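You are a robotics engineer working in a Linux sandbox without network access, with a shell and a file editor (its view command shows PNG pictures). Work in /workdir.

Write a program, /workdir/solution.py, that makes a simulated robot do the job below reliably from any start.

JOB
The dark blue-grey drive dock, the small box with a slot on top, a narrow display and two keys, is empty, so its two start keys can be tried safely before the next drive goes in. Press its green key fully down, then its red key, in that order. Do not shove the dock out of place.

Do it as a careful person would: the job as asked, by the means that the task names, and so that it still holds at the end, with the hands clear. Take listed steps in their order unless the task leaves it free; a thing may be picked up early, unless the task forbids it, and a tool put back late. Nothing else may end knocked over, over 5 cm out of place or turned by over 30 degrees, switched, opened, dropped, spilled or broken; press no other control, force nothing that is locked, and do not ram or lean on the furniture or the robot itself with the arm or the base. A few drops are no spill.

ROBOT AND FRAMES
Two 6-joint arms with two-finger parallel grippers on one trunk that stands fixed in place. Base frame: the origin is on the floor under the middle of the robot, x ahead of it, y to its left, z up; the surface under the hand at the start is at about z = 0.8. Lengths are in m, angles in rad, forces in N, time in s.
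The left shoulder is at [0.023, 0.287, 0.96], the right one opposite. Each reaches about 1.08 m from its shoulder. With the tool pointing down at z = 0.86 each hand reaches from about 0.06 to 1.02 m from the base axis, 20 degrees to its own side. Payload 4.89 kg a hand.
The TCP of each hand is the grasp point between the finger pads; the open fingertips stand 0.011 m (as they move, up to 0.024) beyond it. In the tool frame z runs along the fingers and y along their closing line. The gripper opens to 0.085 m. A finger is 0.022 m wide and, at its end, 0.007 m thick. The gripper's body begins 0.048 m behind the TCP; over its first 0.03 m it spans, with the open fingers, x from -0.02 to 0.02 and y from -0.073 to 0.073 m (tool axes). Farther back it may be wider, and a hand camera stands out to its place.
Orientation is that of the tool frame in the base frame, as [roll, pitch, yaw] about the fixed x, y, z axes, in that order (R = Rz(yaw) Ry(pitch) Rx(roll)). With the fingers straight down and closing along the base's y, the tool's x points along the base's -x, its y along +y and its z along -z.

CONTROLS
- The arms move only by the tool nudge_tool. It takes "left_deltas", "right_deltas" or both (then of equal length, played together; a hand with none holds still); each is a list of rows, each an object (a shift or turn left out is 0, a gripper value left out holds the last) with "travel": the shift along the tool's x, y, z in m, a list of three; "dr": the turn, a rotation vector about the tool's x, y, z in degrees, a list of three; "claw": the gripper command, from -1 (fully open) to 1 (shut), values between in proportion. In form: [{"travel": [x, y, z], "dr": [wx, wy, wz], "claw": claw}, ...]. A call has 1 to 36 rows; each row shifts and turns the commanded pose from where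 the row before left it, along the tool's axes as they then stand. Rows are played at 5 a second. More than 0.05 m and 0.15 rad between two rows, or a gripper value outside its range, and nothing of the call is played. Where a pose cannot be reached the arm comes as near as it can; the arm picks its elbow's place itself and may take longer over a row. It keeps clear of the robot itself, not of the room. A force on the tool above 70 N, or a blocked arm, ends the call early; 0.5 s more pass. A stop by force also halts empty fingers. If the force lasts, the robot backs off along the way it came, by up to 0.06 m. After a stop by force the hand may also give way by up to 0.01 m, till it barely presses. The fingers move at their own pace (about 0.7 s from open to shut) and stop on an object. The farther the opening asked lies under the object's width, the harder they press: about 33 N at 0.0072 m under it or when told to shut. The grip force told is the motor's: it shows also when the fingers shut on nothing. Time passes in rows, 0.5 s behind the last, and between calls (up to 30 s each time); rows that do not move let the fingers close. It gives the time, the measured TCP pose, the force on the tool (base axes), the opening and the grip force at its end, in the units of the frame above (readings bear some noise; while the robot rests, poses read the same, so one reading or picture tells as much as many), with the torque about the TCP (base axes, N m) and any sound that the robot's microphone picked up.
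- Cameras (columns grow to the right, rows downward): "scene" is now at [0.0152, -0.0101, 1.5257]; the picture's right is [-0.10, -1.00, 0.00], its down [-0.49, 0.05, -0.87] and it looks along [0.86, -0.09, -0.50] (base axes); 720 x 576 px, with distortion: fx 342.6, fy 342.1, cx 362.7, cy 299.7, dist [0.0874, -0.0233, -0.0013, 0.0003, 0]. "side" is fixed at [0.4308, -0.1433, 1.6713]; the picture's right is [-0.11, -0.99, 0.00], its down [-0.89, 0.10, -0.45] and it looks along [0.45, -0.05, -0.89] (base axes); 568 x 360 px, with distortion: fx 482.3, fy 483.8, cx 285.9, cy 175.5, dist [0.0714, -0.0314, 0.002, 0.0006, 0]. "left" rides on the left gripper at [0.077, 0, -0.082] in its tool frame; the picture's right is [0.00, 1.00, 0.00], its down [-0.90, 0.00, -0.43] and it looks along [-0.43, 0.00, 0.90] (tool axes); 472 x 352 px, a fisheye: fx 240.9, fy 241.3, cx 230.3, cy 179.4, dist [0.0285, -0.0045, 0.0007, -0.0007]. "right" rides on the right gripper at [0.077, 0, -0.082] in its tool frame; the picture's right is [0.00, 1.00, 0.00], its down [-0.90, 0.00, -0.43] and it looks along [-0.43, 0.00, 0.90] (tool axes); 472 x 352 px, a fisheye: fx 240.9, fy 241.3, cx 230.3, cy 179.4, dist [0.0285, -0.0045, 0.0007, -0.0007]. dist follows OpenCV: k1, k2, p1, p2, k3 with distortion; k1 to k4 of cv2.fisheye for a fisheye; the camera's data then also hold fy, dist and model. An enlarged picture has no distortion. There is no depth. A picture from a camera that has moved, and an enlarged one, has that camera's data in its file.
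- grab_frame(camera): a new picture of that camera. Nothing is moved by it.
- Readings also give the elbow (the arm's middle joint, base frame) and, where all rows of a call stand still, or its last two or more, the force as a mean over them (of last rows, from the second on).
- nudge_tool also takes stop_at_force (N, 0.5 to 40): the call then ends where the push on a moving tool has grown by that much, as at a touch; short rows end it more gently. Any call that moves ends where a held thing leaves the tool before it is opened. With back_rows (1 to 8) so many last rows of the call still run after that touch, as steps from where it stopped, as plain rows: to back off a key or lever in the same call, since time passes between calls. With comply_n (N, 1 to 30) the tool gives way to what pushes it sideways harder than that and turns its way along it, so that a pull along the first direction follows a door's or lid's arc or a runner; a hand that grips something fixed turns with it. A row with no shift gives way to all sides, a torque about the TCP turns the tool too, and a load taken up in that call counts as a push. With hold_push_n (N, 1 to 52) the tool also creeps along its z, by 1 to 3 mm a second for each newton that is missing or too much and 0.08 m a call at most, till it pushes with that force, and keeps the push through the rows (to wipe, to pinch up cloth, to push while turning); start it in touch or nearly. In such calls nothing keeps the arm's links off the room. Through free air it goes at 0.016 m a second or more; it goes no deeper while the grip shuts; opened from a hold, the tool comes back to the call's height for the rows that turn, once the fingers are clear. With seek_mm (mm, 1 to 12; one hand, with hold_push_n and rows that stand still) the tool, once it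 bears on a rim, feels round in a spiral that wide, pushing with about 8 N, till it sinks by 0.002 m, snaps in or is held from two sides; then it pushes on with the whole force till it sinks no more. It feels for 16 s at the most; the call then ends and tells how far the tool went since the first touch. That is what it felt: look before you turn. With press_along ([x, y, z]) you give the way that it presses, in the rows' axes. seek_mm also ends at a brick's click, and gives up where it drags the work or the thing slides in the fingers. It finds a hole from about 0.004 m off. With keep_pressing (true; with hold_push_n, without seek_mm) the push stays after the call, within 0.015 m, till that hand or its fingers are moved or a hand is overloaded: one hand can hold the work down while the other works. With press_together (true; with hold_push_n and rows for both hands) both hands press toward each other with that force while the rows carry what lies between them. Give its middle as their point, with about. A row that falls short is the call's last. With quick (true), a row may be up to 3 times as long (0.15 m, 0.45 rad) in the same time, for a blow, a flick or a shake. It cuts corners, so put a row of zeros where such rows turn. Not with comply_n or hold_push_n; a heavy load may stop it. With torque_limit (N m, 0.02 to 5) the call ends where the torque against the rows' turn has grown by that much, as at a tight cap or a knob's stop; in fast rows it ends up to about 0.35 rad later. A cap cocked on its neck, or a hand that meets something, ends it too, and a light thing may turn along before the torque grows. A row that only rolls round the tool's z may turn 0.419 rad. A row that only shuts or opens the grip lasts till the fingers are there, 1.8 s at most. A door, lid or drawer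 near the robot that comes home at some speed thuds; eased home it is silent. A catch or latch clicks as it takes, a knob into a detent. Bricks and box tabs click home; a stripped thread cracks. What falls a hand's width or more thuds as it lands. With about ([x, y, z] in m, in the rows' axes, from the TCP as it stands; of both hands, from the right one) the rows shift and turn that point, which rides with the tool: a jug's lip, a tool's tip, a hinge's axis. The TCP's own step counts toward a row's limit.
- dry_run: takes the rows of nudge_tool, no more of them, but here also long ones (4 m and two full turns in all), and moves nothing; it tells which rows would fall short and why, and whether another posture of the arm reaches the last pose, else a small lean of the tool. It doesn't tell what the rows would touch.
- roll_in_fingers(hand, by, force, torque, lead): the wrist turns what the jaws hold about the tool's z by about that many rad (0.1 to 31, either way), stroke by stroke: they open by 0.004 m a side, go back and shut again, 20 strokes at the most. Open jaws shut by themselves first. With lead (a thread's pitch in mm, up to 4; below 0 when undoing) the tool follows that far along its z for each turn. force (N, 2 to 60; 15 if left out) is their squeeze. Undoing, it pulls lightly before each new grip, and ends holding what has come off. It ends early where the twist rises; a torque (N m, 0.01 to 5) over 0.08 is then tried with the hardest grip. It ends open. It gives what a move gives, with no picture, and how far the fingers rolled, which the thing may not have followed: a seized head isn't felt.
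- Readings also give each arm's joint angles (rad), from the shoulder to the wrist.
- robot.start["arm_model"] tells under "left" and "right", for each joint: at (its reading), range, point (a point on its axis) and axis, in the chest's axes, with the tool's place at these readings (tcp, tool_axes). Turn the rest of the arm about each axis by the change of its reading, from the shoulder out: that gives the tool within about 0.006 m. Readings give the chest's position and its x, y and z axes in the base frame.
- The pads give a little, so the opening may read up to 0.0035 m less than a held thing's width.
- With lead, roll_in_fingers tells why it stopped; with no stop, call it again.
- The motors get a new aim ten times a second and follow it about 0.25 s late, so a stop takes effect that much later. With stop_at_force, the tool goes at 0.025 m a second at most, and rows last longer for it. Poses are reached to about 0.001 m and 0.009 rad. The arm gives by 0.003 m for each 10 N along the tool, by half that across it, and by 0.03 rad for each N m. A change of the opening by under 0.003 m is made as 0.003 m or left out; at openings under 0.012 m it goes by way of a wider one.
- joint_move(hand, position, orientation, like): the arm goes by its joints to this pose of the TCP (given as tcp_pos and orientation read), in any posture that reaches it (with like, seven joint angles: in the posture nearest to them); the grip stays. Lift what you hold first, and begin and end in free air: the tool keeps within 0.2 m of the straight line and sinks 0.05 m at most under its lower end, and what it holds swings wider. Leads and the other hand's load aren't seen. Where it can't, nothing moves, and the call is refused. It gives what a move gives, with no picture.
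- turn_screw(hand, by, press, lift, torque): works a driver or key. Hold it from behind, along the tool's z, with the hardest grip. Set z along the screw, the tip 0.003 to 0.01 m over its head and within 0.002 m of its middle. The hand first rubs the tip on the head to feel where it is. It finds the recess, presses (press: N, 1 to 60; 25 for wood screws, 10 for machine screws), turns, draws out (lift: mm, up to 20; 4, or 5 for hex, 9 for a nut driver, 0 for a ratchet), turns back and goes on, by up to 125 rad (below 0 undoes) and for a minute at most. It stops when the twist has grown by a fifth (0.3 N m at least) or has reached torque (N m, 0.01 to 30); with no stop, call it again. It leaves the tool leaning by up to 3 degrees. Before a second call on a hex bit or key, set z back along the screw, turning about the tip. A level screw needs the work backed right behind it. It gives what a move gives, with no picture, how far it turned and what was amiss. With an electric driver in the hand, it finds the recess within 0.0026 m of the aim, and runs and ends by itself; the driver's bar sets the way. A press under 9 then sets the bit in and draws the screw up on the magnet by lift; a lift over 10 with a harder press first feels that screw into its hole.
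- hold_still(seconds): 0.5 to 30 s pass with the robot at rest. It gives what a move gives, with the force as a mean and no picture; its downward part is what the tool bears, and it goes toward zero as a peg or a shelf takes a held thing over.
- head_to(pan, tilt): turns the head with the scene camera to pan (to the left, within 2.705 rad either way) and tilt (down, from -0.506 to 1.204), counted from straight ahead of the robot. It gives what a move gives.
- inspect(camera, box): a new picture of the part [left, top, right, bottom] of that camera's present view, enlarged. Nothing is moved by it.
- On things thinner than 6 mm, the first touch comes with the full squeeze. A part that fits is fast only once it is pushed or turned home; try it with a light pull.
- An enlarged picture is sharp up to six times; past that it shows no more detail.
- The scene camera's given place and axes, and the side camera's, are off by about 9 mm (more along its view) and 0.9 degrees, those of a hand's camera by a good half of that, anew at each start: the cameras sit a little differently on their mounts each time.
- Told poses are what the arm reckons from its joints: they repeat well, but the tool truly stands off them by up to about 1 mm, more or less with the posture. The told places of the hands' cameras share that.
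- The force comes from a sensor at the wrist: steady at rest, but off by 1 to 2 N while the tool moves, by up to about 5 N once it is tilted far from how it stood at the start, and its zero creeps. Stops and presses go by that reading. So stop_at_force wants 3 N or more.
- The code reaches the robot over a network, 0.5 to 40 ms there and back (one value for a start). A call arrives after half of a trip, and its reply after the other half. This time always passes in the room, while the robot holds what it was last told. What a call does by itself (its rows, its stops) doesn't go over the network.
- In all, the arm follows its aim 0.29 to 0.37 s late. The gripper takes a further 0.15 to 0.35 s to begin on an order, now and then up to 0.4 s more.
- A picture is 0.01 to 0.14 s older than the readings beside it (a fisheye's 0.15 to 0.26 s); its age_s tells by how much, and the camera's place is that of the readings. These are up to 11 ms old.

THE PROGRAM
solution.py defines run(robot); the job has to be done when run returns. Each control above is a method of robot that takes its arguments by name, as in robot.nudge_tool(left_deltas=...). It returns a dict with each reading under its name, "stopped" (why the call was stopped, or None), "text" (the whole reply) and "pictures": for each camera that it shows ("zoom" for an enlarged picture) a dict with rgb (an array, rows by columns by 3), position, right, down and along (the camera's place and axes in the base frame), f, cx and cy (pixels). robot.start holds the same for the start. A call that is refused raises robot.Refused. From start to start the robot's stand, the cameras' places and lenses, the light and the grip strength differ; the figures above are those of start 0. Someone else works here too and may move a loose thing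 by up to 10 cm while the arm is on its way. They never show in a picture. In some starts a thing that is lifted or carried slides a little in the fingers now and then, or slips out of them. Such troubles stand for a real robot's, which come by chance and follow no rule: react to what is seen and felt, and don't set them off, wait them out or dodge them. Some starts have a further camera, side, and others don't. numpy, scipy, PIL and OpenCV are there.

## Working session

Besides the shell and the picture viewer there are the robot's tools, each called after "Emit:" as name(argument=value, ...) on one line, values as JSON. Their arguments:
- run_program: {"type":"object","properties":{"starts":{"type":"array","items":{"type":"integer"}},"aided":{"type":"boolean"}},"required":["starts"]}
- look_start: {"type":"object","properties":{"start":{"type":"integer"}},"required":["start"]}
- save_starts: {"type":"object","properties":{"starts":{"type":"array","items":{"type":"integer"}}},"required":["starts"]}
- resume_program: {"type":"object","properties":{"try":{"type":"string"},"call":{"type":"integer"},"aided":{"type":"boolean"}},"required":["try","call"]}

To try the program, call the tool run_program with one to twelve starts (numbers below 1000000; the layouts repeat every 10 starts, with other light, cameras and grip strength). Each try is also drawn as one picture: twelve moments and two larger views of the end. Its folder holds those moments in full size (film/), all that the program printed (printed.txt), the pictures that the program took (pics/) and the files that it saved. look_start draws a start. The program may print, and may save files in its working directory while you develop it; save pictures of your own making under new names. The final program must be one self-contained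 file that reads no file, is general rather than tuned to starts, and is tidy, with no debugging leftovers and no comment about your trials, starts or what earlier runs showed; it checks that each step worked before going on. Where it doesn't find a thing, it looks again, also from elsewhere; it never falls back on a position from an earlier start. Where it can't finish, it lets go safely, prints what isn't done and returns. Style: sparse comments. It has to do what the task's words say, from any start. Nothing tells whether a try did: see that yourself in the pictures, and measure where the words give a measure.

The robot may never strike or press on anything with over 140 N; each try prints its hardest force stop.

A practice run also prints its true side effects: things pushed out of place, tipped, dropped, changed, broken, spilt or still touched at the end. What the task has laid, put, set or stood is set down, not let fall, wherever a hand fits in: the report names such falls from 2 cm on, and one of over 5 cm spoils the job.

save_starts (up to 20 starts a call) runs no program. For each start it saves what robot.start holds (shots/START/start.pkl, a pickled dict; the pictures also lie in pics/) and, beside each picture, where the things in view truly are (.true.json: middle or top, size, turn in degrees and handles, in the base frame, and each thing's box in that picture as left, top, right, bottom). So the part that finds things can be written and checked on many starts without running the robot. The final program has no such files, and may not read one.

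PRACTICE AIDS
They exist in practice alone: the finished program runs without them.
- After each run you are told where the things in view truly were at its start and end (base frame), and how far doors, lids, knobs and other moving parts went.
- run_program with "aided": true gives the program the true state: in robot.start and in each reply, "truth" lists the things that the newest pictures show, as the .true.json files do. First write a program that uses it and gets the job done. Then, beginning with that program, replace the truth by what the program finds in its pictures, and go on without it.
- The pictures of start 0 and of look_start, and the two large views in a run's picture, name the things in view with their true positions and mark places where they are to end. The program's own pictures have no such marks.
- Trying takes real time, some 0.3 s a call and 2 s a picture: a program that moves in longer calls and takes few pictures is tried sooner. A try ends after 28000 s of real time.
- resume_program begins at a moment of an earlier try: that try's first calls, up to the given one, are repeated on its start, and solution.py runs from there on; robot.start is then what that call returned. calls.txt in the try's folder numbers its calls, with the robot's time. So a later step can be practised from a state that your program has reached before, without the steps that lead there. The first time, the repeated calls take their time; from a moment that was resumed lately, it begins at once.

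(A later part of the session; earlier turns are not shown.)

Emit:
run_program(starts=[0,1,2,3,4,5,7,14], aided=true)

```text
start 0: the program ran to its end; ended at 23 s after 17 calls; force stops 0; side effects: none; picture: runs/004_start0/film.png
truly, at the start (base frame, m): test key middle [0.932, -0.032, 0.823], slid to -0.0 (shut 0.0, open 0.002); erase key middle [0.932, -0.088, 0.823], slid to -0.0 (shut 0.0, open 0.002); dust brush middle [0.635, -0.325, 0.808], turned -86.0 degrees; nylon spudger middle [0.607, -0.331, 0.802], turned -89.0 degrees; old laptop middle [0.831, -0.471, 0.823], turned -85.0 degrees; 480 GB drive middle [0.665, 0.16, 0.805], turned -86.0 degrees; microfibre cloth middle [0.648, -0.128, 0.803], its own corners [[0.571, -0.052, 0.803], [0.574, -0.2, 0.803], [0.722, -0.2, 0.803], [0.719, -0.053, 0.803]], 100% lying open; old laptop lid middle [0.83, -0.471, 0.804], turned to -0.0 degrees (shut 0.0, open 130.0); antistatic pad middle [0.7, 0.16, 0.801], turned -90.0 degrees; used 120 GB drive middle [0.675, 0.045, 0.805], turned -4.0 degrees; bottom cover middle [0.844, -0.519, 0.843], turned -165.0 degrees; 8 GB memory module middle [0.66, 0.27, 0.803], turned -96.0 degrees; coin cell middle [0.849, -0.215, 0.802], turned -40.0 degrees; coin cell middle [0.855, -0.185, 0.802], turned -90.0 degrees; laptop battery pack middle [0.768, 0.18, 0.811], turned -88.0 degrees; tester key middle [0.896, -0.2, 0.817], slid to -0.0 (shut 0.0, open 0.002)
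truly, at the end (base frame, m): test key middle [0.932, -0.032, 0.823], slid to -0.0 (shut 0.0, open 0.002); erase key middle [0.932, -0.088, 0.823], slid to -0.0 (shut 0.0, open 0.002); drive dock middle [0.962, -0.06, 0.829], turned -90.0 degrees; drive dock cord middle [1.027, -0.159, 0.826]; steel parts dish middle [0.805, -0.1, 0.815], turned -90.0 degrees; rim contact middle [0.908, -0.2, 0.817], slid to -0.0 (shut 0.0, open 0.008); coin cell tester middle [0.93, -0.2, 0.809], turned -90.0 degrees; tester key middle [0.896, -0.2, 0.817], slid to -0.0 (shut 0.0, open 0.002); kitchen scale tare button middle [0.849, 0.065, 0.819], slid to -0.0 (shut 0.0, open 0.002); coin cell middle [0.855, -0.185, 0.802], turned -90.0 degrees; drive dock plug middle [1.051, -0.19, 0.93], turned -90.0 degrees; kitchen scale middle [0.935, 0.12, 0.809], turned -90.0 degrees; coin cell middle [0.849, -0.215, 0.802], turned -40.0 degrees; used 120 GB drive middle [0.675, 0.045, 0.805], turned -4.0 degrees; spare rubber foot middle [0.928, 0.005, 1.173], turned -90.0 degrees; laptop battery pack middle [0.768, 0.18, 0.811], turned -88.0 degrees
truly, parts that move: test key slides from 0 (shut) to 2 (open) mm: -0 at the start, -0 to -0 on the way, -0 at the end; erase key slides from 0 (shut) to 2 (open) mm: -0 at the start, -0 to -0 on the way, -0 at the end; old laptop lid turns from 0 (shut) to 130 (open) degrees: -0 at the start, -0 to -0 on the way, -0 at the end; tester key slides from 0 (shut) to 2 (open) mm: -0 at the start, -0 to -0 on the way, -0 at the end; rim contact slides from 0 (shut) to 8 (open) mm: -0 at the start, -0 to -0 on the way, -0 at the end; kitchen scale tare button slides from 0 (shut) to 2 (open) mm: -0 at the start, -0 to -0 on the way, -0 at the end
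head [[ 0.93802378 -0.01201493  0.82      ]
 [ 0.93719764 -0.06871843  0.82      ]]
0 right [[0.9439, -0.0296, 0.82], [0.944, -0.0891, 0.82]] [0.365 0.728 0.    1.255 2.557 1.785 0.316]
1 right [[0.9448, -0.0243, 0.82], [0.9451, -0.086, 0.82]] [ 0.243  0.848  0.     1.267  2.808  1.456 -0.14 ]
2 right [[0.9418, -0.0169, 0.82], [0.9424, -0.0796, 0.82]] [ 0.159  0.92   0.     1.162  2.763  1.407 -0.199]
3 right [[0.9472, -0.031, 0.82], [0.9473, -0.0927, 0.82]] [0.377 0.923 0.    1.079 2.538 2.042 0.658]
4 right [[0.9445, -0.0378, 0.82], [0.9445, -0.0998, 0.82]] [0.417 1.145 0.    0.67  2.325 2.066 0.707]
5 right [[0.9492, -0.0259, 0.82], [0.9496, -0.0902, 0.82]] [0.312 0.96  0.    1.157 2.88  1.787 0.223]
6 right [[0.9461, -0.0268, 0.82], [0.9459, -0.09, 0.82]] [0.284 1.051 0.    0.866 2.424 1.714 0.246]
[[0.9313, -0.033, 0.8226], [0.9315, -0.0892, 0.8226]] [-0.0022 -0.0072  0.0031 -0.0037 -0.0026 -0.0005] 0.0003699865869274793

start 1: the program ran to its end; ended at 23 s after 17 calls; force stops 0; side effects: none; picture: runs/004_start1/film.png
truly, at the start (base frame, m): test key middle [0.882, 0.068, 0.823], slid to -0.0 (shut 0.0, open 0.002); erase key middle [0.882, 0.012, 0.823], slid to -0.0 (shut 0.0, open 0.002); 480 GB drive middle [0.615, 0.26, 0.805], turned -86.0 degrees; 8 GB memory module middle [0.61, 0.37, 0.803], turned -96.0 degrees; antistatic pad middle [0.65, 0.26, 0.801], turned -90.0 degrees; used 120 GB drive middle [0.625, 0.145, 0.805], turned -4.0 degrees; dust brush middle [0.585, -0.225, 0.808], turned -86.0 degrees; laptop battery pack middle [0.718, 0.28, 0.811], turned -88.0 degrees; nylon spudger middle [0.557, -0.231, 0.802], turned -89.0 degrees; microfibre cloth middle [0.598, -0.028, 0.803], its own corners [[0.521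, 0.048, 0.803], [0.524, -0.1, 0.803], [0.672, -0.1, 0.803], [0.669, 0.047, 0.803]], 100% lying open; old laptop middle [0.781, -0.371, 0.823], turned -85.0 degrees; far left top drawer middle [0.419, 0.217, 0.635], slid to 0.0 (shut 0.0, open 0.36); kitchen scale tare button middle [0.799, 0.165, 0.819], slid to -0.0 (shut 0.0, open 0.002); coin cell middle [0.799, -0.115, 0.802], turned -40.0 degrees; bottom cover middle [0.794, -0.419, 0.843], turned -165.0 degrees; old laptop lid middle [0.78, -0.371, 0.804], turned to -0.0 degrees (shut 0.0, open 130.0)
truly, at the end (base frame, m): test key middle [0.882, 0.068, 0.823], slid to -0.0 (shut 0.0, open 0.002); erase key middle [0.882, 0.012, 0.823], slid to -0.0 (shut 0.0, open 0.002); drive dock middle [0.912, 0.04, 0.829], turned -90.0 degrees; drive dock cord middle [0.977, -0.059, 0.826]; steel parts dish middle [0.755, 0.0, 0.815], turned -90.0 degrees; rim contact middle [0.858, -0.1, 0.817], slid to -0.0 (shut 0.0, open 0.008); coin cell tester middle [0.88, -0.1, 0.809], turned -90.0 degrees; tester key middle [0.846, -0.1, 0.817], slid to -0.0 (shut 0.0, open 0.002); coin cell middle [0.805, -0.085, 0.802], turned -90.0 degrees; kitchen scale tare button middle [0.799, 0.165, 0.819], slid to -0.0 (shut 0.0, open 0.002); drive dock plug middle [1.001, -0.09, 0.93], turned -90.0 degrees; coin cell middle [0.799, -0.115, 0.802], turned -40.0 degrees; kitchen scale middle [0.885, 0.22, 0.809], turned -90.0 degrees; used 120 GB drive middle [0.625, 0.145, 0.805], turned -4.0 degrees; microfibre cloth middle [0.598, -0.028, 0.803], its own corners [[0.521, 0.048, 0.803], [0.524, -0.1, 0.803], [0.672, -0.1, 0.803], [0.669, 0.047, 0.803]], 100% lying open; spare rubber foot middle [0.878, 0.105, 1.173], turned -90.0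 degrees
truly, parts that move: test key slides from 0 (shut) to 2 (open) mm: -0 at the start, -0 to -0 on the way, -0 at the end; erase key slides from 0 (shut) to 2 (open) mm: -0 at the start, -0 to -0 on the way, -0 at the end; far left top drawer slides from 0 (shut) to 360 (open) mm: 0 at the start, 0 to 0 on the way, 0 at the end; kitchen scale tare button slides from 0 (shut) to 2 (open) mm: -0 at the start, -0 to -0 on the way, -0 at the end; old laptop lid turns from 0 (shut) to 130 (open) degrees: -0 at the start, -0 to -0 on the way, -0 at the end; flux remover bottle trigger turns from 0 (shut) to 20 (open) degrees: -0 at the start, -0 to -0 on the way, -0 at the end; tester key slides from 0 (shut) to 2 (open) mm: -0 at the start, -0 to -0 on the way, -0 at the end; rim contact slides from 0 (shut) to 8 (open) mm: -0 at the start, -0 to -0 on the way, -0 at the end
head [[0.87357133 0.07892053 0.82      ]
 [0.87362637 0.02219382 0.82      ]]
0 left [[0.8899, 0.0645, 0.82], [0.8895, 0.007, 0.82]] [0.38  0.592 0.    1.494 2.66  1.787 0.314]
1 left [[0.8911, 0.0675, 0.82], [0.8907, 0.01, 0.82]] [0.433 0.841 0.    1.23  2.581 2.07  0.717]
2 left [[0.89, 0.0695, 0.82], [0.8896, 0.0117, 0.82]] [0.469 1.035 0.    0.888 2.41  2.094 0.75 ]
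3 left [[0.8884, 0.063, 0.82], [0.8883, 0.0053, 0.82]] [ 0.293  0.77   0.     1.421  2.892  1.484 -0.098]
4 left [[0.8867, 0.0619, 0.82], [0.8866, 0.0044, 0.82]] [ 0.202  0.829  0.     1.337  2.848  1.431 -0.173]
5 left [[0.8909, 0.0661, 0.82], [0.8904, 0.0079, 0.82]] [0.368 0.883 0.    1.309 2.941 1.827 0.26 ]
6 left [[0.8881, 0.0656, 0.82], [0.8878, 0.0083, 0.82]] [0.333 0.946 0.    1.068 2.517 1.733 0.29 ]
[[0.8824, 0.0679, 0.8225], [0.8824, 0.0118, 0.8225]] [ 0.0022 -0.0005 -0.0026  0.0055  0.0063 -0.0016] 0.0003174409870657386

start 2: the program ran to its end; ended at 23 s after 17 calls; force stops 0; side effects: none; picture: runs/004_start2/film.png
truly, at the start (base frame, m): test key middle [0.882, 0.018, 0.823], slid to -0.0 (shut 0.0, open 0.002); erase key middle [0.882, -0.038, 0.823], slid to -0.0 (shut 0.0, open 0.002); dust brush middle [0.585, -0.275, 0.808], turned -86.0 degrees; nylon spudger middle [0.557, -0.281, 0.802], turned -89.0 degrees; microfibre cloth middle [0.598, -0.078, 0.803], its own corners [[0.521, -0.002, 0.803], [0.524, -0.15, 0.803], [0.672, -0.15, 0.803], [0.669, -0.003, 0.803]], 100% lying open; 480 GB drive middle [0.615, 0.21, 0.805], turned -86.0 degrees; 8 GB memory module middle [0.61, 0.32, 0.803], turned -96.0 degrees; antistatic pad middle [0.65, 0.21, 0.801], turned -90.0 degrees; used 120 GB drive middle [0.625, 0.095, 0.805], turned -4.0 degrees; laptop battery pack middle [0.718, 0.23, 0.811], turned -88.0 degrees; coin cell middle [0.799, -0.165, 0.802], turned -40.0 degrees; steel parts dish middle [0.755, -0.05, 0.815], turned -90.0 degrees; old laptop middle [0.781, -0.421, 0.823], turned -85.0 degrees; coin cell middle [0.805, -0.135, 0.802], turned -90.0 degrees; old laptop lid middle [0.78, -0.421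, 0.804], turned to -0.0 degrees (shut 0.0, open 130.0); tester key middle [0.846, -0.15, 0.817], slid to -0.0 (shut 0.0, open 0.002)
truly, at the end (base frame, m): test key middle [0.882, 0.018, 0.823], slid to -0.0 (shut 0.0, open 0.002); erase key middle [0.882, -0.038, 0.823], slid to -0.0 (shut 0.0, open 0.002); drive dock middle [0.912, -0.01, 0.829], turned -90.0 degrees; steel parts dish middle [0.755, -0.05, 0.815], turned -90.0 degrees; rim contact middle [0.858, -0.15, 0.817], slid to -0.0 (shut 0.0, open 0.008); tester key middle [0.846, -0.15, 0.817], slid to -0.0 (shut 0.0, open 0.002); drive dock cord middle [0.977, -0.109, 0.826]; coin cell tester middle [0.88, -0.15, 0.809], turned -90.0 degrees; kitchen scale tare button middle [0.799, 0.115, 0.819], slid to -0.0 (shut 0.0, open 0.002); coin cell middle [0.805, -0.135, 0.802], turned -90.0 degrees; drive dock plug middle [1.001, -0.14, 0.93], turned -90.0 degrees; coin cell middle [0.799, -0.165, 0.802], turned -40.0 degrees; kitchen scale middle [0.885, 0.17, 0.809], turned -90.0 degrees; used 120 GB drive middle [0.625, 0.095, 0.805], turned -4.0 degrees; microfibre cloth middle [0.598, -0.078, 0.803], its own corners [[0.521, -0.002, 0.803], [0.524, -0.15, 0.803], [0.672, -0.15, 0.803], [0.669, -0.003, 0.803]], 100% lying open; laptop battery pack middle [0.718, 0.23, 0.811], turned -88.0 degrees
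truly, parts that move: test key slides from 0 (shut) to 2 (open) mm: -0 at the start, -0 to -0 on the way, -0 at the end; erase key slides from 0 (shut) to 2 (open) mm: -0 at the start, -0 to -0 on the way, -0 at the end; old laptop lid turns from 0 (shut) to 130 (open) degrees: -0 at the start, -0 to -0 on the way, -0 at the end; tester key slides from 0 (shut) to 2 (open) mm: -0 at the start, -0 to -0 on the way, -0 at the end; rim contact slides from 0 (shut) to 8 (open) mm: -0 at the start, -0 to -0 on the way, -0 at the end; kitchen scale tare button slides from 0 (shut) to 2 (open) mm: -0 at the start, -0 to -0 on the way, -0 at the end
head [[ 0.86778429  0.01486865  0.82      ]
 [ 0.86761167 -0.03922207  0.82      ]]
0 right [[0.878, 0.0181, 0.82], [0.8786, -0.0415, 0.82]] [0.436 0.627 0.    1.433 2.625 1.819 0.372]
1 right [[0.8811, 0.015, 0.82], [0.8822, -0.0463, 0.82]] [ 0.332  0.773  0.     1.414  2.885  1.506 -0.073]
2 right [[0.8779, 0.0222, 0.82], [0.879, -0.0398, 0.82]] [ 0.239  0.829  0.     1.339  2.854  1.454 -0.148]
3 right [[0.8806, 0.0232, 0.82], [0.8809, -0.0385, 0.82]] [0.469 0.85  0.    1.208 2.545 2.086 0.75 ]
4 right [[0.8786, 0.0165, 0.82], [0.8789, -0.0459, 0.82]] [0.503 1.044 0.    0.864 2.384 2.105 0.784]
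5 right [[0.8802, 0.0197, 0.82], [0.8811, -0.0434, 0.82]] [0.403 0.888 0.    1.304 2.941 1.847 0.279]
6 right [[0.8843, 0.0213, 0.82], [0.8848, -0.0442, 0.82]] [0.365 0.951 0.    1.058 2.503 1.745 0.314]
[[0.8813, 0.0167, 0.824], [0.8816, -0.0395, 0.824]] [ 0.0002 -0.0005  0.017  -0.0115  0.0001  0.0032] 0.0002914246185246749

start 3: the program ran to its end; ended at 24 s after 17 calls; force stops 0; side effects: none; picture: runs/004_start3/film.png
truly, at the start (base frame, m): test key middle [0.932, -0.032, 0.823], slid to -0.0 (shut 0.0, open 0.002); erase key middle [0.932, -0.088, 0.823], slid to -0.0 (shut 0.0, open 0.002); 480 GB drive middle [0.665, 0.16, 0.805], turned -86.0 degrees; antistatic pad middle [0.7, 0.16, 0.801], turned -90.0 degrees; used 120 GB drive middle [0.675, 0.045, 0.805], turned -4.0 degrees; 8 GB memory module middle [0.66, 0.27, 0.803], turned -96.0 degrees; laptop battery pack middle [0.768, 0.18, 0.811], turned -88.0 degrees; nylon spudger middle [0.607, -0.331, 0.802], turned -89.0 degrees; dust brush middle [0.635, -0.325, 0.808], turned -86.0 degrees; microfibre cloth middle [0.648, -0.128, 0.803], its own corners [[0.571, -0.052, 0.803], [0.574, -0.2, 0.803], [0.722, -0.2, 0.803], [0.719, -0.053, 0.803]], 100% lying open; kitchen scale tare button middle [0.849, 0.065, 0.819], slid to -0.0 (shut 0.0, open 0.002); far left top drawer middle [0.469, 0.117, 0.635], slid to 0.0 (shut 0.0, open 0.36); steel parts dish middle [0.805, -0.1, 0.815], turned -90.0 degrees; opening pick middle [0.937, 0.096, 1.172], turned -90.0 degrees; kitchen scale middle [0.935, 0.12, 0.809], turned -90.0 degrees; coin cell middle [0.849, -0.215, 0.802], turned -40.0 degrees
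truly, at the end (base frame, m): test key middle [0.932, -0.032, 0.823], slid to -0.0 (shut 0.0, open 0.002); erase key middle [0.932, -0.088, 0.823], slid to -0.0 (shut 0.0, open 0.002); drive dock middle [0.962, -0.06, 0.829], turned -90.0 degrees; steel parts dish middle [0.805, -0.1, 0.815], turned -90.0 degrees; drive dock cord middle [1.027, -0.159, 0.826]; kitchen scale tare button middle [0.849, 0.065, 0.819], slid to -0.0 (shut 0.0, open 0.002); rim contact middle [0.908, -0.2, 0.817], slid to -0.0 (shut 0.0, open 0.008); tester key middle [0.896, -0.2, 0.817], slid to -0.0 (shut 0.0, open 0.002); coin cell tester middle [0.93, -0.2, 0.809], turned -90.0 degrees; coin cell middle [0.855, -0.185, 0.802], turned -90.0 degrees; drive dock plug middle [1.051, -0.19, 0.93], turned -90.0 degrees; kitchen scale middle [0.935, 0.12, 0.809], turned -90.0 degrees; coin cell middle [0.849, -0.215, 0.802], turned -40.0 degrees; used 120 GB drive middle [0.675, 0.045, 0.805], turned -4.0 degrees; microfibre cloth middle [0.648, -0.128, 0.803], its own corners [[0.571, -0.052, 0.803], [0.574, -0.2, 0.803], [0.722, -0.2, 0.803], [0.719, -0.053, 0.803]], 100% lying open; laptop battery pack middle [0.768, 0.18, 0.811], turned -88.0 degrees
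truly, parts that move: test key slides from 0 (shut) to 2 (open) mm: -0 at the start, -0 to -0 on the way, -0 at the end; erase key slides from 0 (shut) to 2 (open) mm: -0 at the start, -0 to -0 on the way, -0 at the end; kitchen scale tare button slides from 0 (shut) to 2 (open) mm: -0 at the start, -0 to -0 on the way, -0 at the end; far left top drawer slides from 0 (shut) to 360 (open) mm: 0 at the start, 0 to 0 on the way, 0 at the end; left top drawer slides from 0 (shut) to 360 (open) mm: 0 at the start, 0 to 0 on the way, 0 at the end; tester key slides from 0 (shut) to 2 (open) mm: -0 at the start, -0 to -0 on the way, -0 at the end; rim contact slides from 0 (shut) to 8 (open) mm: -0 at the start, -0 to -0 on the way, -0 at the end
head [[ 0.92576253 -0.03560017  0.82      ]
 [ 0.92554775 -0.09150618  0.82      ]]
0 right [[0.9332, -0.0286, 0.82], [0.9331, -0.0872, 0.82]] [0.337 0.677 0.    1.349 2.606 1.768 0.284]
1 right [[0.9315, -0.0301, 0.82], [0.9311, -0.0888, 0.82]] [ 0.25   0.827  0.     1.307  2.831  1.459 -0.131]
2 right [[0.9303, -0.0264, 0.82], [0.9299, -0.086, 0.82]] [ 0.162  0.897  0.     1.208  2.791  1.403 -0.199]
3 right [[0.9349, -0.0274, 0.82], [0.9352, -0.0866, 0.82]] [0.387 0.908 0.    1.108 2.538 2.053 0.677]
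4 right [[0.9329, -0.0301, 0.82], [0.933, -0.0891, 0.82]] [0.424 1.117 0.    0.726 2.349 2.072 0.714]
5 right [[0.9317, -0.0281, 0.82], [0.9317, -0.0873, 0.82]] [0.321 0.941 0.    1.197 2.899 1.799 0.232]
6 right [[0.9326, -0.0277, 0.82], [0.9325, -0.0877, 0.82]] [0.291 1.026 0.    0.909 2.438 1.717 0.248]
[[0.932, -0.0333, 0.8224], [0.9322, -0.0898, 0.8224]] [-0.0042  0.0018  0.0069  0.0054  0.0029 -0.0031] 0.0003359605923667361

start 4: the program ran to its end; ended at 24 s after 17 calls; force stops 0; side effects: none; picture: runs/004_start4/film.png
truly, at the start (base frame, m): test key middle [0.882, 0.068, 0.823], slid to -0.0 (shut 0.0, open 0.002); erase key middle [0.882, 0.012, 0.823], slid to -0.0 (shut 0.0, open 0.002); dust brush middle [0.585, -0.225, 0.808], turned -86.0 degrees; nylon spudger middle [0.557, -0.231, 0.802], turned -89.0 degrees; 480 GB drive middle [0.615, 0.26, 0.805], turned -86.0 degrees; used 120 GB drive middle [0.625, 0.145, 0.805], turned -4.0 degrees; antistatic pad middle [0.65, 0.26, 0.801], turned -90.0 degrees; coin cell middle [0.799, -0.115, 0.802], turned -40.0 degrees; 8 GB memory module middle [0.61, 0.37, 0.803], turned -96.0 degrees; microfibre cloth middle [0.598, -0.028, 0.803], its own corners [[0.521, 0.048, 0.803], [0.524, -0.1, 0.803], [0.672, -0.1, 0.803], [0.669, 0.047, 0.803]], 100% lying open; old laptop middle [0.781, -0.371, 0.823], turned -85.0 degrees; coin cell middle [0.805, -0.085, 0.802], turned -90.0 degrees; laptop battery pack middle [0.718, 0.28, 0.811], turned -88.0 degrees; tester key middle [0.846, -0.1, 0.817], slid to -0.0 (shut 0.0, open 0.002); old laptop lid middle [0.78, -0.371, 0.804], turned to -0.0 degrees (shut 0.0, open 130.0); steel parts dish middle [0.755, 0.0, 0.815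], turned -90.0 degrees
truly, at the end (base frame, m): test key middle [0.882, 0.068, 0.823], slid to -0.0 (shut 0.0, open 0.002); erase key middle [0.882, 0.012, 0.823], slid to -0.0 (shut 0.0, open 0.002); drive dock middle [0.912, 0.04, 0.829], turned -90.0 degrees; steel parts dish middle [0.755, 0.0, 0.815], turned -90.0 degrees; kitchen scale tare button middle [0.799, 0.165, 0.819], slid to -0.0 (shut 0.0, open 0.002); rim contact middle [0.858, -0.1, 0.817], slid to -0.0 (shut 0.0, open 0.008); tester key middle [0.846, -0.1, 0.817], slid to -0.0 (shut 0.0, open 0.002); drive dock cord middle [0.977, -0.059, 0.826]; coin cell tester middle [0.88, -0.1, 0.809], turned -90.0 degrees; coin cell middle [0.805, -0.085, 0.802], turned -90.0 degrees; drive dock plug middle [1.001, -0.09, 0.93], turned -90.0 degrees; coin cell middle [0.799, -0.115, 0.802], turned -40.0 degrees; kitchen scale middle [0.885, 0.22, 0.809], turned -90.0 degrees; nylon spudger middle [0.557, -0.231, 0.802], turned -89.0 degrees; dust brush middle [0.585, -0.225, 0.808], turned -86.0 degrees; used 120 GB drive middle [0.625, 0.145, 0.805], turned -4.0 degrees
truly, parts that move: test key slides from 0 (shut) to 2 (open) mm: -0 at the start, -0 to -0 on the way, -0 at the end; erase key slides from 0 (shut) to 2 (open) mm: -0 at the start, -0 to -0 on the way, -0 at the end; tester key slides from 0 (shut) to 2 (open) mm: -0 at the start, -0 to -0 on the way, -0 at the end; old laptop lid turns from 0 (shut) to 130 (open) degrees: -0 at the start, -0 to -0 on the way, -0 at the end; rim contact slides from 0 (shut) to 8 (open) mm: -0 at the start, -0 to -0 on the way, -0 at the end; kitchen scale tare button slides from 0 (shut) to 2 (open) mm: -0 at the start, -0 to -0 on the way, -0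 at the end
head [[0.92362683 0.06954537 0.82      ]
 [0.92316907 0.01199338 0.82      ]]
0 left [[0.8788, 0.0691, 0.82], [0.8792, 0.0139, 0.82]] [0.363 0.693 0.    1.318 2.588 1.775 0.298]
1 left [[0.8767, 0.0685, 0.82], [0.8777, 0.0138, 0.82]] [0.436 0.82  0.    1.274 2.599 2.075 0.73 ]
2 left [[0.8776, 0.0668, 0.82], [0.8782, 0.0125, 0.82]] [0.471 1.005 0.    0.946 2.435 2.1   0.761]
3 left [[0.8797, 0.0696, 0.82], [0.8801, 0.0143, 0.82]] [ 0.295  0.745  0.     1.461  2.896  1.494 -0.094]
4 left [[0.8813, 0.0707, 0.82], [0.8818, 0.0157, 0.82]] [ 0.201  0.806  0.     1.386  2.878  1.435 -0.155]
5 left [[0.879, 0.0694, 0.82], [0.8798, 0.0147, 0.82]] [0.368 0.86  0.    1.358 2.972 1.834 0.267]
6 left [[0.8781, 0.0698, 0.82], [0.8787, 0.0152, 0.82]] [0.332 0.92  0.    1.124 2.541 1.738 0.295]
[[0.8814, 0.0661, 0.8237], [0.8816, 0.0099, 0.8237]] [-0.0052  0.004  -0.004  -0.0062  0.0053  0.0055] 0.00026269608153604195

start 5: the program ran to its end; ended at 24 s after 17 calls; force stops 0; side effects: none; picture: runs/004_start5/film.png
truly, at the start (base frame, m): test key middle [0.882, 0.018, 0.823], slid to -0.0 (shut 0.0, open 0.002); erase key middle [0.882, -0.038, 0.823], slid to -0.0 (shut 0.0, open 0.002); dust brush middle [0.585, -0.275, 0.808], turned -86.0 degrees; 480 GB drive middle [0.615, 0.21, 0.805], turned -86.0 degrees; nylon spudger middle [0.557, -0.28, 0.802], turned -89.0 degrees; old laptop middle [0.781, -0.421, 0.823], turned -85.0 degrees; bottom cover middle [0.794, -0.469, 0.843], turned -165.0 degrees; antistatic pad middle [0.65, 0.21, 0.801], turned -90.0 degrees; 8 GB memory module middle [0.61, 0.32, 0.803], turned -96.0 degrees; used 120 GB drive middle [0.625, 0.095, 0.805], turned -4.0 degrees; old laptop lid middle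 [0.78, -0.421, 0.804], turned to -0.0 degrees (shut 0.0, open 130.0); laptop battery pack middle [0.718, 0.23, 0.811], turned -88.0 degrees; opening pick middle [0.887, 0.147, 1.172], turned -90.0 degrees; coin cell middle [0.799, -0.165, 0.802], turned -40.0 degrees; spare rubber foot middle [0.877, 0.055, 1.173], turned -90.0 degrees; microfibre cloth middle [0.598, -0.077, 0.803], its own corners [[0.521, -0.002, 0.803], [0.524, -0.15, 0.803], [0.672, -0.15, 0.803], [0.669, -0.002, 0.803]], 100% lying open
truly, at the end (base frame, m): test key middle [0.882, 0.018, 0.823], slid to -0.0 (shut 0.0, open 0.002); erase key middle [0.882, -0.038, 0.823], slid to -0.0 (shut 0.0, open 0.002); drive dock middle [0.912, -0.01, 0.829], turned -90.0 degrees; drive dock cord middle [0.977, -0.109, 0.826]; steel parts dish middle [0.755, -0.05, 0.815], turned -90.0 degrees; rim contact middle [0.858, -0.15, 0.817], slid to -0.0 (shut 0.0, open 0.008); coin cell tester middle [0.88, -0.15, 0.809], turned -90.0 degrees; tester key middle [0.846, -0.15, 0.817], slid to -0.0 (shut 0.0, open 0.002); kitchen scale tare button middle [0.799, 0.115, 0.819], slid to -0.0 (shut 0.0, open 0.002); coin cell middle [0.805, -0.135, 0.802], turned -90.0 degrees; drive dock plug middle [1.001, -0.14, 0.93], turned -90.0 degrees; coin cell middle [0.799, -0.165, 0.802], turned -40.0 degrees; kitchen scale middle [0.885, 0.17, 0.809], turned -90.0 degrees; used 120 GB drive middle [0.625, 0.095, 0.805], turned -4.0 degrees; spare rubber foot middle [0.877, 0.055, 1.173], turned -90.0 degrees; microfibre cloth middle [0.598, -0.077, 0.803], its own corners [[0.521, -0.002, 0.803], [0.524, -0.15, 0.803], [0.672, -0.15, 0.803], [0.669, -0.002, 0.803]], 100% lying open
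truly, parts that move: test key slides from 0 (shut) to 2 (open) mm: -0 at the start, -0 to -0 on the way, -0 at the end; erase key slides from 0 (shut) to 2 (open) mm: -0 at the start, -0 to -0 on the way, -0 at the end; old laptop lid turns from 0 (shut) to 130 (open) degrees: -0 at the start, -0 to -0 on the way, -0 at the end; tester key slides from 0 (shut) to 2 (open) mm: -0 at the start, -0 to -0 on the way, -0 at the end; rim contact slides from 0 (shut) to 8 (open) mm: -0 at the start, -0 to -0 on the way, -0 at the end; kitchen scale tare button slides from 0 (shut) to 2 (open) mm: -0 at the start, -0 to -0 on the way, -0 at the end
head [[ 0.86152284  0.01394188  0.82      ]
 [ 0.86209566 -0.04107903  0.82      ]]
0 right [[0.8937, 0.017, 0.82], [0.8942, -0.0424, 0.82]] [0.435 0.611 0.    1.459 2.639 1.812 0.356]
1 right [[0.895, 0.0221, 0.82], [0.8954, -0.0389, 0.82]] [ 0.323  0.799  0.     1.363  2.861  1.503 -0.079]
2 right [[0.8921, 0.0271, 0.82], [0.8922, -0.0333, 0.82]] [ 0.232  0.859  0.     1.285  2.831  1.443 -0.15 ]
3 right [[0.8943, 0.0159, 0.82], [0.8944, -0.045, 0.82]] [0.459 0.878 0.    1.161 2.532 2.086 0.733]
4 right [[0.892, 0.0108, 0.82], [0.8921, -0.051, 0.82]] [0.492 1.086 0.    0.782 2.346 2.1   0.766]
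5 right [[0.8967, 0.0204, 0.82], [0.8972, -0.0423, 0.82]] [0.394 0.913 0.    1.25  2.908 1.841 0.29 ]
6 right [[0.8933, 0.0196, 0.82], [0.894, -0.0417, 0.82]] [0.356 0.984 0.    0.995 2.478 1.74  0.302]
[[0.8818, 0.0173, 0.8231], [0.8819, -0.0391, 0.8231]] [-0.001  -0.0051  0.0012 -0.0015  0.0093  0.0036] 0.0004346201389474162

start 7: the program ran to its end; ended at 23 s after 17 calls; force stops 0; side effects: none; picture: runs/004_start7/film.png
truly, at the start (base frame, m): test key middle [0.882, 0.068, 0.823], slid to -0.0 (shut 0.0, open 0.002); erase key middle [0.882, 0.012, 0.823], slid to -0.0 (shut 0.0, open 0.002); dust brush middle [0.585, -0.225, 0.808], turned -86.0 degrees; nylon spudger middle [0.557, -0.231, 0.802], turned -89.0 degrees; 480 GB drive middle [0.615, 0.26, 0.805], turned -86.0 degrees; 8 GB memory module middle [0.61, 0.37, 0.803], turned -96.0 degrees; antistatic pad middle [0.65, 0.26, 0.801], turned -90.0 degrees; used 120 GB drive middle [0.625, 0.145, 0.805], turned -4.0 degrees; microfibre cloth middle [0.598, -0.028, 0.803], its own corners [[0.521, 0.048, 0.803], [0.524, -0.1, 0.803], [0.672, -0.1, 0.803], [0.669, 0.047, 0.803]], 100% lying open; old laptop middle [0.781, -0.371, 0.823], turned -85.0 degrees; laptop battery pack middle [0.718, 0.28, 0.811], turned -88.0 degrees; old laptop lid middle [0.78, -0.371, 0.804], turned to -0.0 degrees (shut 0.0, open 130.0); coin cell middle [0.799, -0.115, 0.802], turned -40.0 degrees; bottom cover middle [0.794, -0.419, 0.843], turned -165.0 degrees; coin cell middle [0.805, -0.085, 0.802], turned -90.0 degrees; tester key middle [0.846, -0.1, 0.817], slid to -0.0 (shut 0.0, open 0.002)
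truly, at the end (base frame, m): test key middle [0.882, 0.068, 0.823], slid to -0.0 (shut 0.0, open 0.002); erase key middle [0.882, 0.012, 0.823], slid to -0.0 (shut 0.0, open 0.002); drive dock middle [0.912, 0.04, 0.829], turned -90.0 degrees; steel parts dish middle [0.755, 0.0, 0.815], turned -90.0 degrees; drive dock cord middle [0.977, -0.059, 0.826]; rim contact middle [0.858, -0.1, 0.817], slid to -0.0 (shut 0.0, open 0.008); tester key middle [0.846, -0.1, 0.817], slid to -0.0 (shut 0.0, open 0.002); coin cell tester middle [0.88, -0.1, 0.809], turned -90.0 degrees; kitchen scale tare button middle [0.799, 0.165, 0.819], slid to -0.0 (shut 0.0, open 0.002); coin cell middle [0.805, -0.085, 0.802], turned -90.0 degrees; drive dock plug middle [1.001, -0.09, 0.93], turned -90.0 degrees; coin cell middle [0.799, -0.115, 0.802], turned -40.0 degrees; kitchen scale middle [0.885, 0.22, 0.809], turned -90.0 degrees; nylon spudger middle [0.557, -0.231, 0.802], turned -89.0 degrees; dust brush middle [0.585, -0.225, 0.808], turned -86.0 degrees; used 120 GB drive middle [0.625, 0.145, 0.805], turned -4.0 degrees
truly, parts that move: test key slides from 0 (shut) to 2 (open) mm: -0 at the start, -0 to -0 on the way, -0 at the end; erase key slides from 0 (shut) to 2 (open) mm: -0 at the start, -0 to -0 on the way, -0 at the end; old laptop lid turns from 0 (shut) to 130 (open) degrees: -0 at the start, -0 to -0 on the way, -0 at the end; tester key slides from 0 (shut) to 2 (open) mm: -0 at the start, -0 to -0 on the way, -0 at the end; kitchen scale tare button slides from 0 (shut) to 2 (open) mm: -0 at the start, -0 to -0 on the way, -0 at the end; left top drawer slides from 0 (shut) to 360 (open) mm: 0 at the start, 0 to 0 on the way, 0 at the end; far left top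 drawer slides from 0 (shut) to 360 (open) mm: 0 at the start, 0 to 0 on the way, 0 at the end; rim contact slides from 0 (shut) to 8 (open) mm: -0 at the start, -0 to -0 on the way, -0 at the end
head [[0.85468315 0.06794642 0.82      ]
 [0.85587412 0.01213742 0.82      ]]
0 left [[0.8839, 0.0667, 0.82], [0.8835, 0.0088, 0.82]] [0.414 0.578 0.    1.518 2.66  1.819 0.361]
1 left [[0.8845, 0.068, 0.82], [0.884, 0.01, 0.82]] [0.436 0.831 0.    1.255 2.59  2.073 0.712]
2 left [[0.884, 0.0714, 0.82], [0.8836, 0.0129, 0.82]] [0.469 1.012 0.    0.929 2.436 2.086 0.749]
3 left [[0.8852, 0.0683, 0.82], [0.8847, 0.0099, 0.82]] [ 0.297  0.757  0.     1.442  2.896  1.496 -0.098]
4 left [[0.8832, 0.0662, 0.82], [0.8824, 0.0078, 0.82]] [ 0.201  0.819  0.     1.365  2.869  1.424 -0.175]
5 left [[0.8853, 0.0693, 0.82], [0.8846, 0.0102, 0.82]] [0.367 0.869 0.    1.333 2.951 1.82  0.262]
6 left [[0.8847, 0.0693, 0.82], [0.8846, 0.0101, 0.82]] [0.333 0.932 0.    1.1   2.539 1.737 0.284]
[[0.8813, 0.0678, 0.8228], [0.8815, 0.0116, 0.8228]] [-0.0016 -0.0003  0.0035 -0.0029  0.0117 -0.0047] 0.00030783647302146794

start 14: the program ran to its end; ended at 22 s after 17 calls; force stops 0; side effects: none; picture: runs/004_start14/film.png
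truly, at the start (base frame, m): test key middle [0.882, 0.068, 0.823], slid to -0.0 (shut 0.0, open 0.002); erase key middle [0.882, 0.012, 0.823], slid to -0.0 (shut 0.0, open 0.002); 480 GB drive middle [0.615, 0.26, 0.805], turned -86.0 degrees; antistatic pad middle [0.65, 0.26, 0.801], turned -90.0 degrees; laptop battery pack middle [0.718, 0.28, 0.811], turned -88.0 degrees; 8 GB memory module middle [0.61, 0.37, 0.803], turned -96.0 degrees; used 120 GB drive middle [0.625, 0.145, 0.805], turned -4.0 degrees; dust brush middle [0.585, -0.225, 0.808], turned -86.0 degrees; nylon spudger middle [0.557, -0.231, 0.802], turned -89.0 degrees; kitchen scale tare button middle [0.799, 0.165, 0.819], slid to -0.0 (shut 0.0, open 0.002); coin cell middle [0.887, 0.293, 1.173], turned 10.0 degrees; microfibre cloth middle [0.598, -0.028, 0.803], its own corners [[0.521, 0.048, 0.803], [0.524, -0.1, 0.803], [0.672, -0.1, 0.803], [0.669, 0.047, 0.803]], 100% lying open; flux remover bottle trigger middle [0.898, 0.398, 1.025], turned to -0.0 degrees (shut 0.0, open 20.0); opening pick middle [0.887, 0.196, 1.172], turned -90.0 degrees; coin cell middle [0.911, 0.293, 1.173], turned 60.0 degrees; kitchen scale middle [0.885, 0.22, 0.809], turned -90.0 degrees
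truly, at the end (base frame, m): test key middle [0.882, 0.068, 0.823], slid to -0.0 (shut 0.0, open 0.002); erase key middle [0.882, 0.012, 0.823], slid to -0.0 (shut 0.0, open 0.002); drive dock middle [0.912, 0.04, 0.829], turned -90.0 degrees; drive dock cord middle [0.977, -0.059, 0.826]; steel parts dish middle [0.755, 0.0, 0.815], turned -90.0 degrees; rim contact middle [0.858, -0.1, 0.817], slid to -0.0 (shut 0.0, open 0.008); coin cell tester middle [0.88, -0.1, 0.809], turned -90.0 degrees; tester key middle [0.846, -0.1, 0.817], slid to -0.0 (shut 0.0, open 0.002); kitchen scale tare button middle [0.799, 0.165, 0.819], slid to -0.0 (shut 0.0, open 0.002); coin cell middle [0.805, -0.085, 0.802], turned -90.0 degrees; drive dock plug middle [1.001, -0.09, 0.93], turned -90.0 degrees; coin cell middle [0.799, -0.115, 0.802], turned -40.0 degrees; kitchen scale middle [0.885, 0.22, 0.809], turned -90.0 degrees; used 120 GB drive middle [0.625, 0.145, 0.805], turned -4.0 degrees; microfibre cloth middle [0.598, -0.028, 0.803], its own corners [[0.521, 0.048, 0.803], [0.524, -0.1, 0.803], [0.672, -0.1, 0.803], [0.669, 0.047, 0.803]], 100% lying open; laptop battery pack middle [0.718, 0.28, 0.811], turned -88.0 degrees
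truly, parts that move: test key slides from 0 (shut) to 2 (open) mm: -0 at the start, -0 to -0 on the way, -0 at the end; erase key slides from 0 (shut) to 2 (open) mm: -0 at the start, -0 to -0 on the way, -0 at the end; kitchen scale tare button slides from 0 (shut) to 2 (open) mm: -0 at the start, -0 to -0 on the way, -0 at the end; flux remover bottle trigger turns from 0 (shut) to 20 (open) degrees: -0 at the start, -0 to -0 on the way, -0 at the end; bottom second small parts cabinet drawer slides from 0 (shut) to 125 (open) mm: 0 at the start, 0 to 0 on the way, 0 at the end; tester key slides from 0 (shut) to 2 (open) mm: -0 at the start, -0 to -0 on the way, -0 at the end; rim contact slides from 0 (shut) to 8 (open) mm: -0 at the start, -0 to -0 on the way, -0 at the end; bottom right small parts cabinet drawer slides from 0 (shut) to 125 (open) mm: 0 at the start, 0 to 0 on the way, 0 at the end
head [[0.86108388 0.06250824 0.82      ]
 [0.8613337  0.00702502 0.82      ]]
0 left [[0.8908, 0.0683, 0.82], [0.8914, 0.0108, 0.82]] [0.412 0.59  0.    1.497 2.656 1.808 0.349]
1 left [[0.8914, 0.0721, 0.82], [0.8917, 0.0144, 0.82]] [0.431 0.843 0.    1.227 2.576 2.075 0.724]
2 left [[0.8904, 0.074, 0.82], [0.8906, 0.0166, 0.82]] [0.466 1.037 0.    0.881 2.402 2.093 0.759]
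3 left [[0.8921, 0.0656, 0.82], [0.8925, 0.0076, 0.82]] [ 0.297  0.771  0.     1.414  2.88   1.503 -0.084]
4 left [[0.8914, 0.064, 0.82], [0.8916, 0.0057, 0.82]] [ 0.201  0.827  0.     1.339  2.852  1.436 -0.164]
5 left [[0.8942, 0.0702, 0.82], [0.8947, 0.0111, 0.82]] [0.365 0.883 0.    1.312 2.944 1.831 0.269]
6 left [[0.8901, 0.0691, 0.82], [0.8904, 0.0118, 0.82]] [0.33  0.946 0.    1.068 2.515 1.738 0.304]
[[0.8821, 0.0674, 0.8236], [0.8823, 0.0111, 0.8236]] [-0.002  -0.002  -0.0055 -0.0009  0.0057  0.0017] 0.00043809771109911886
```

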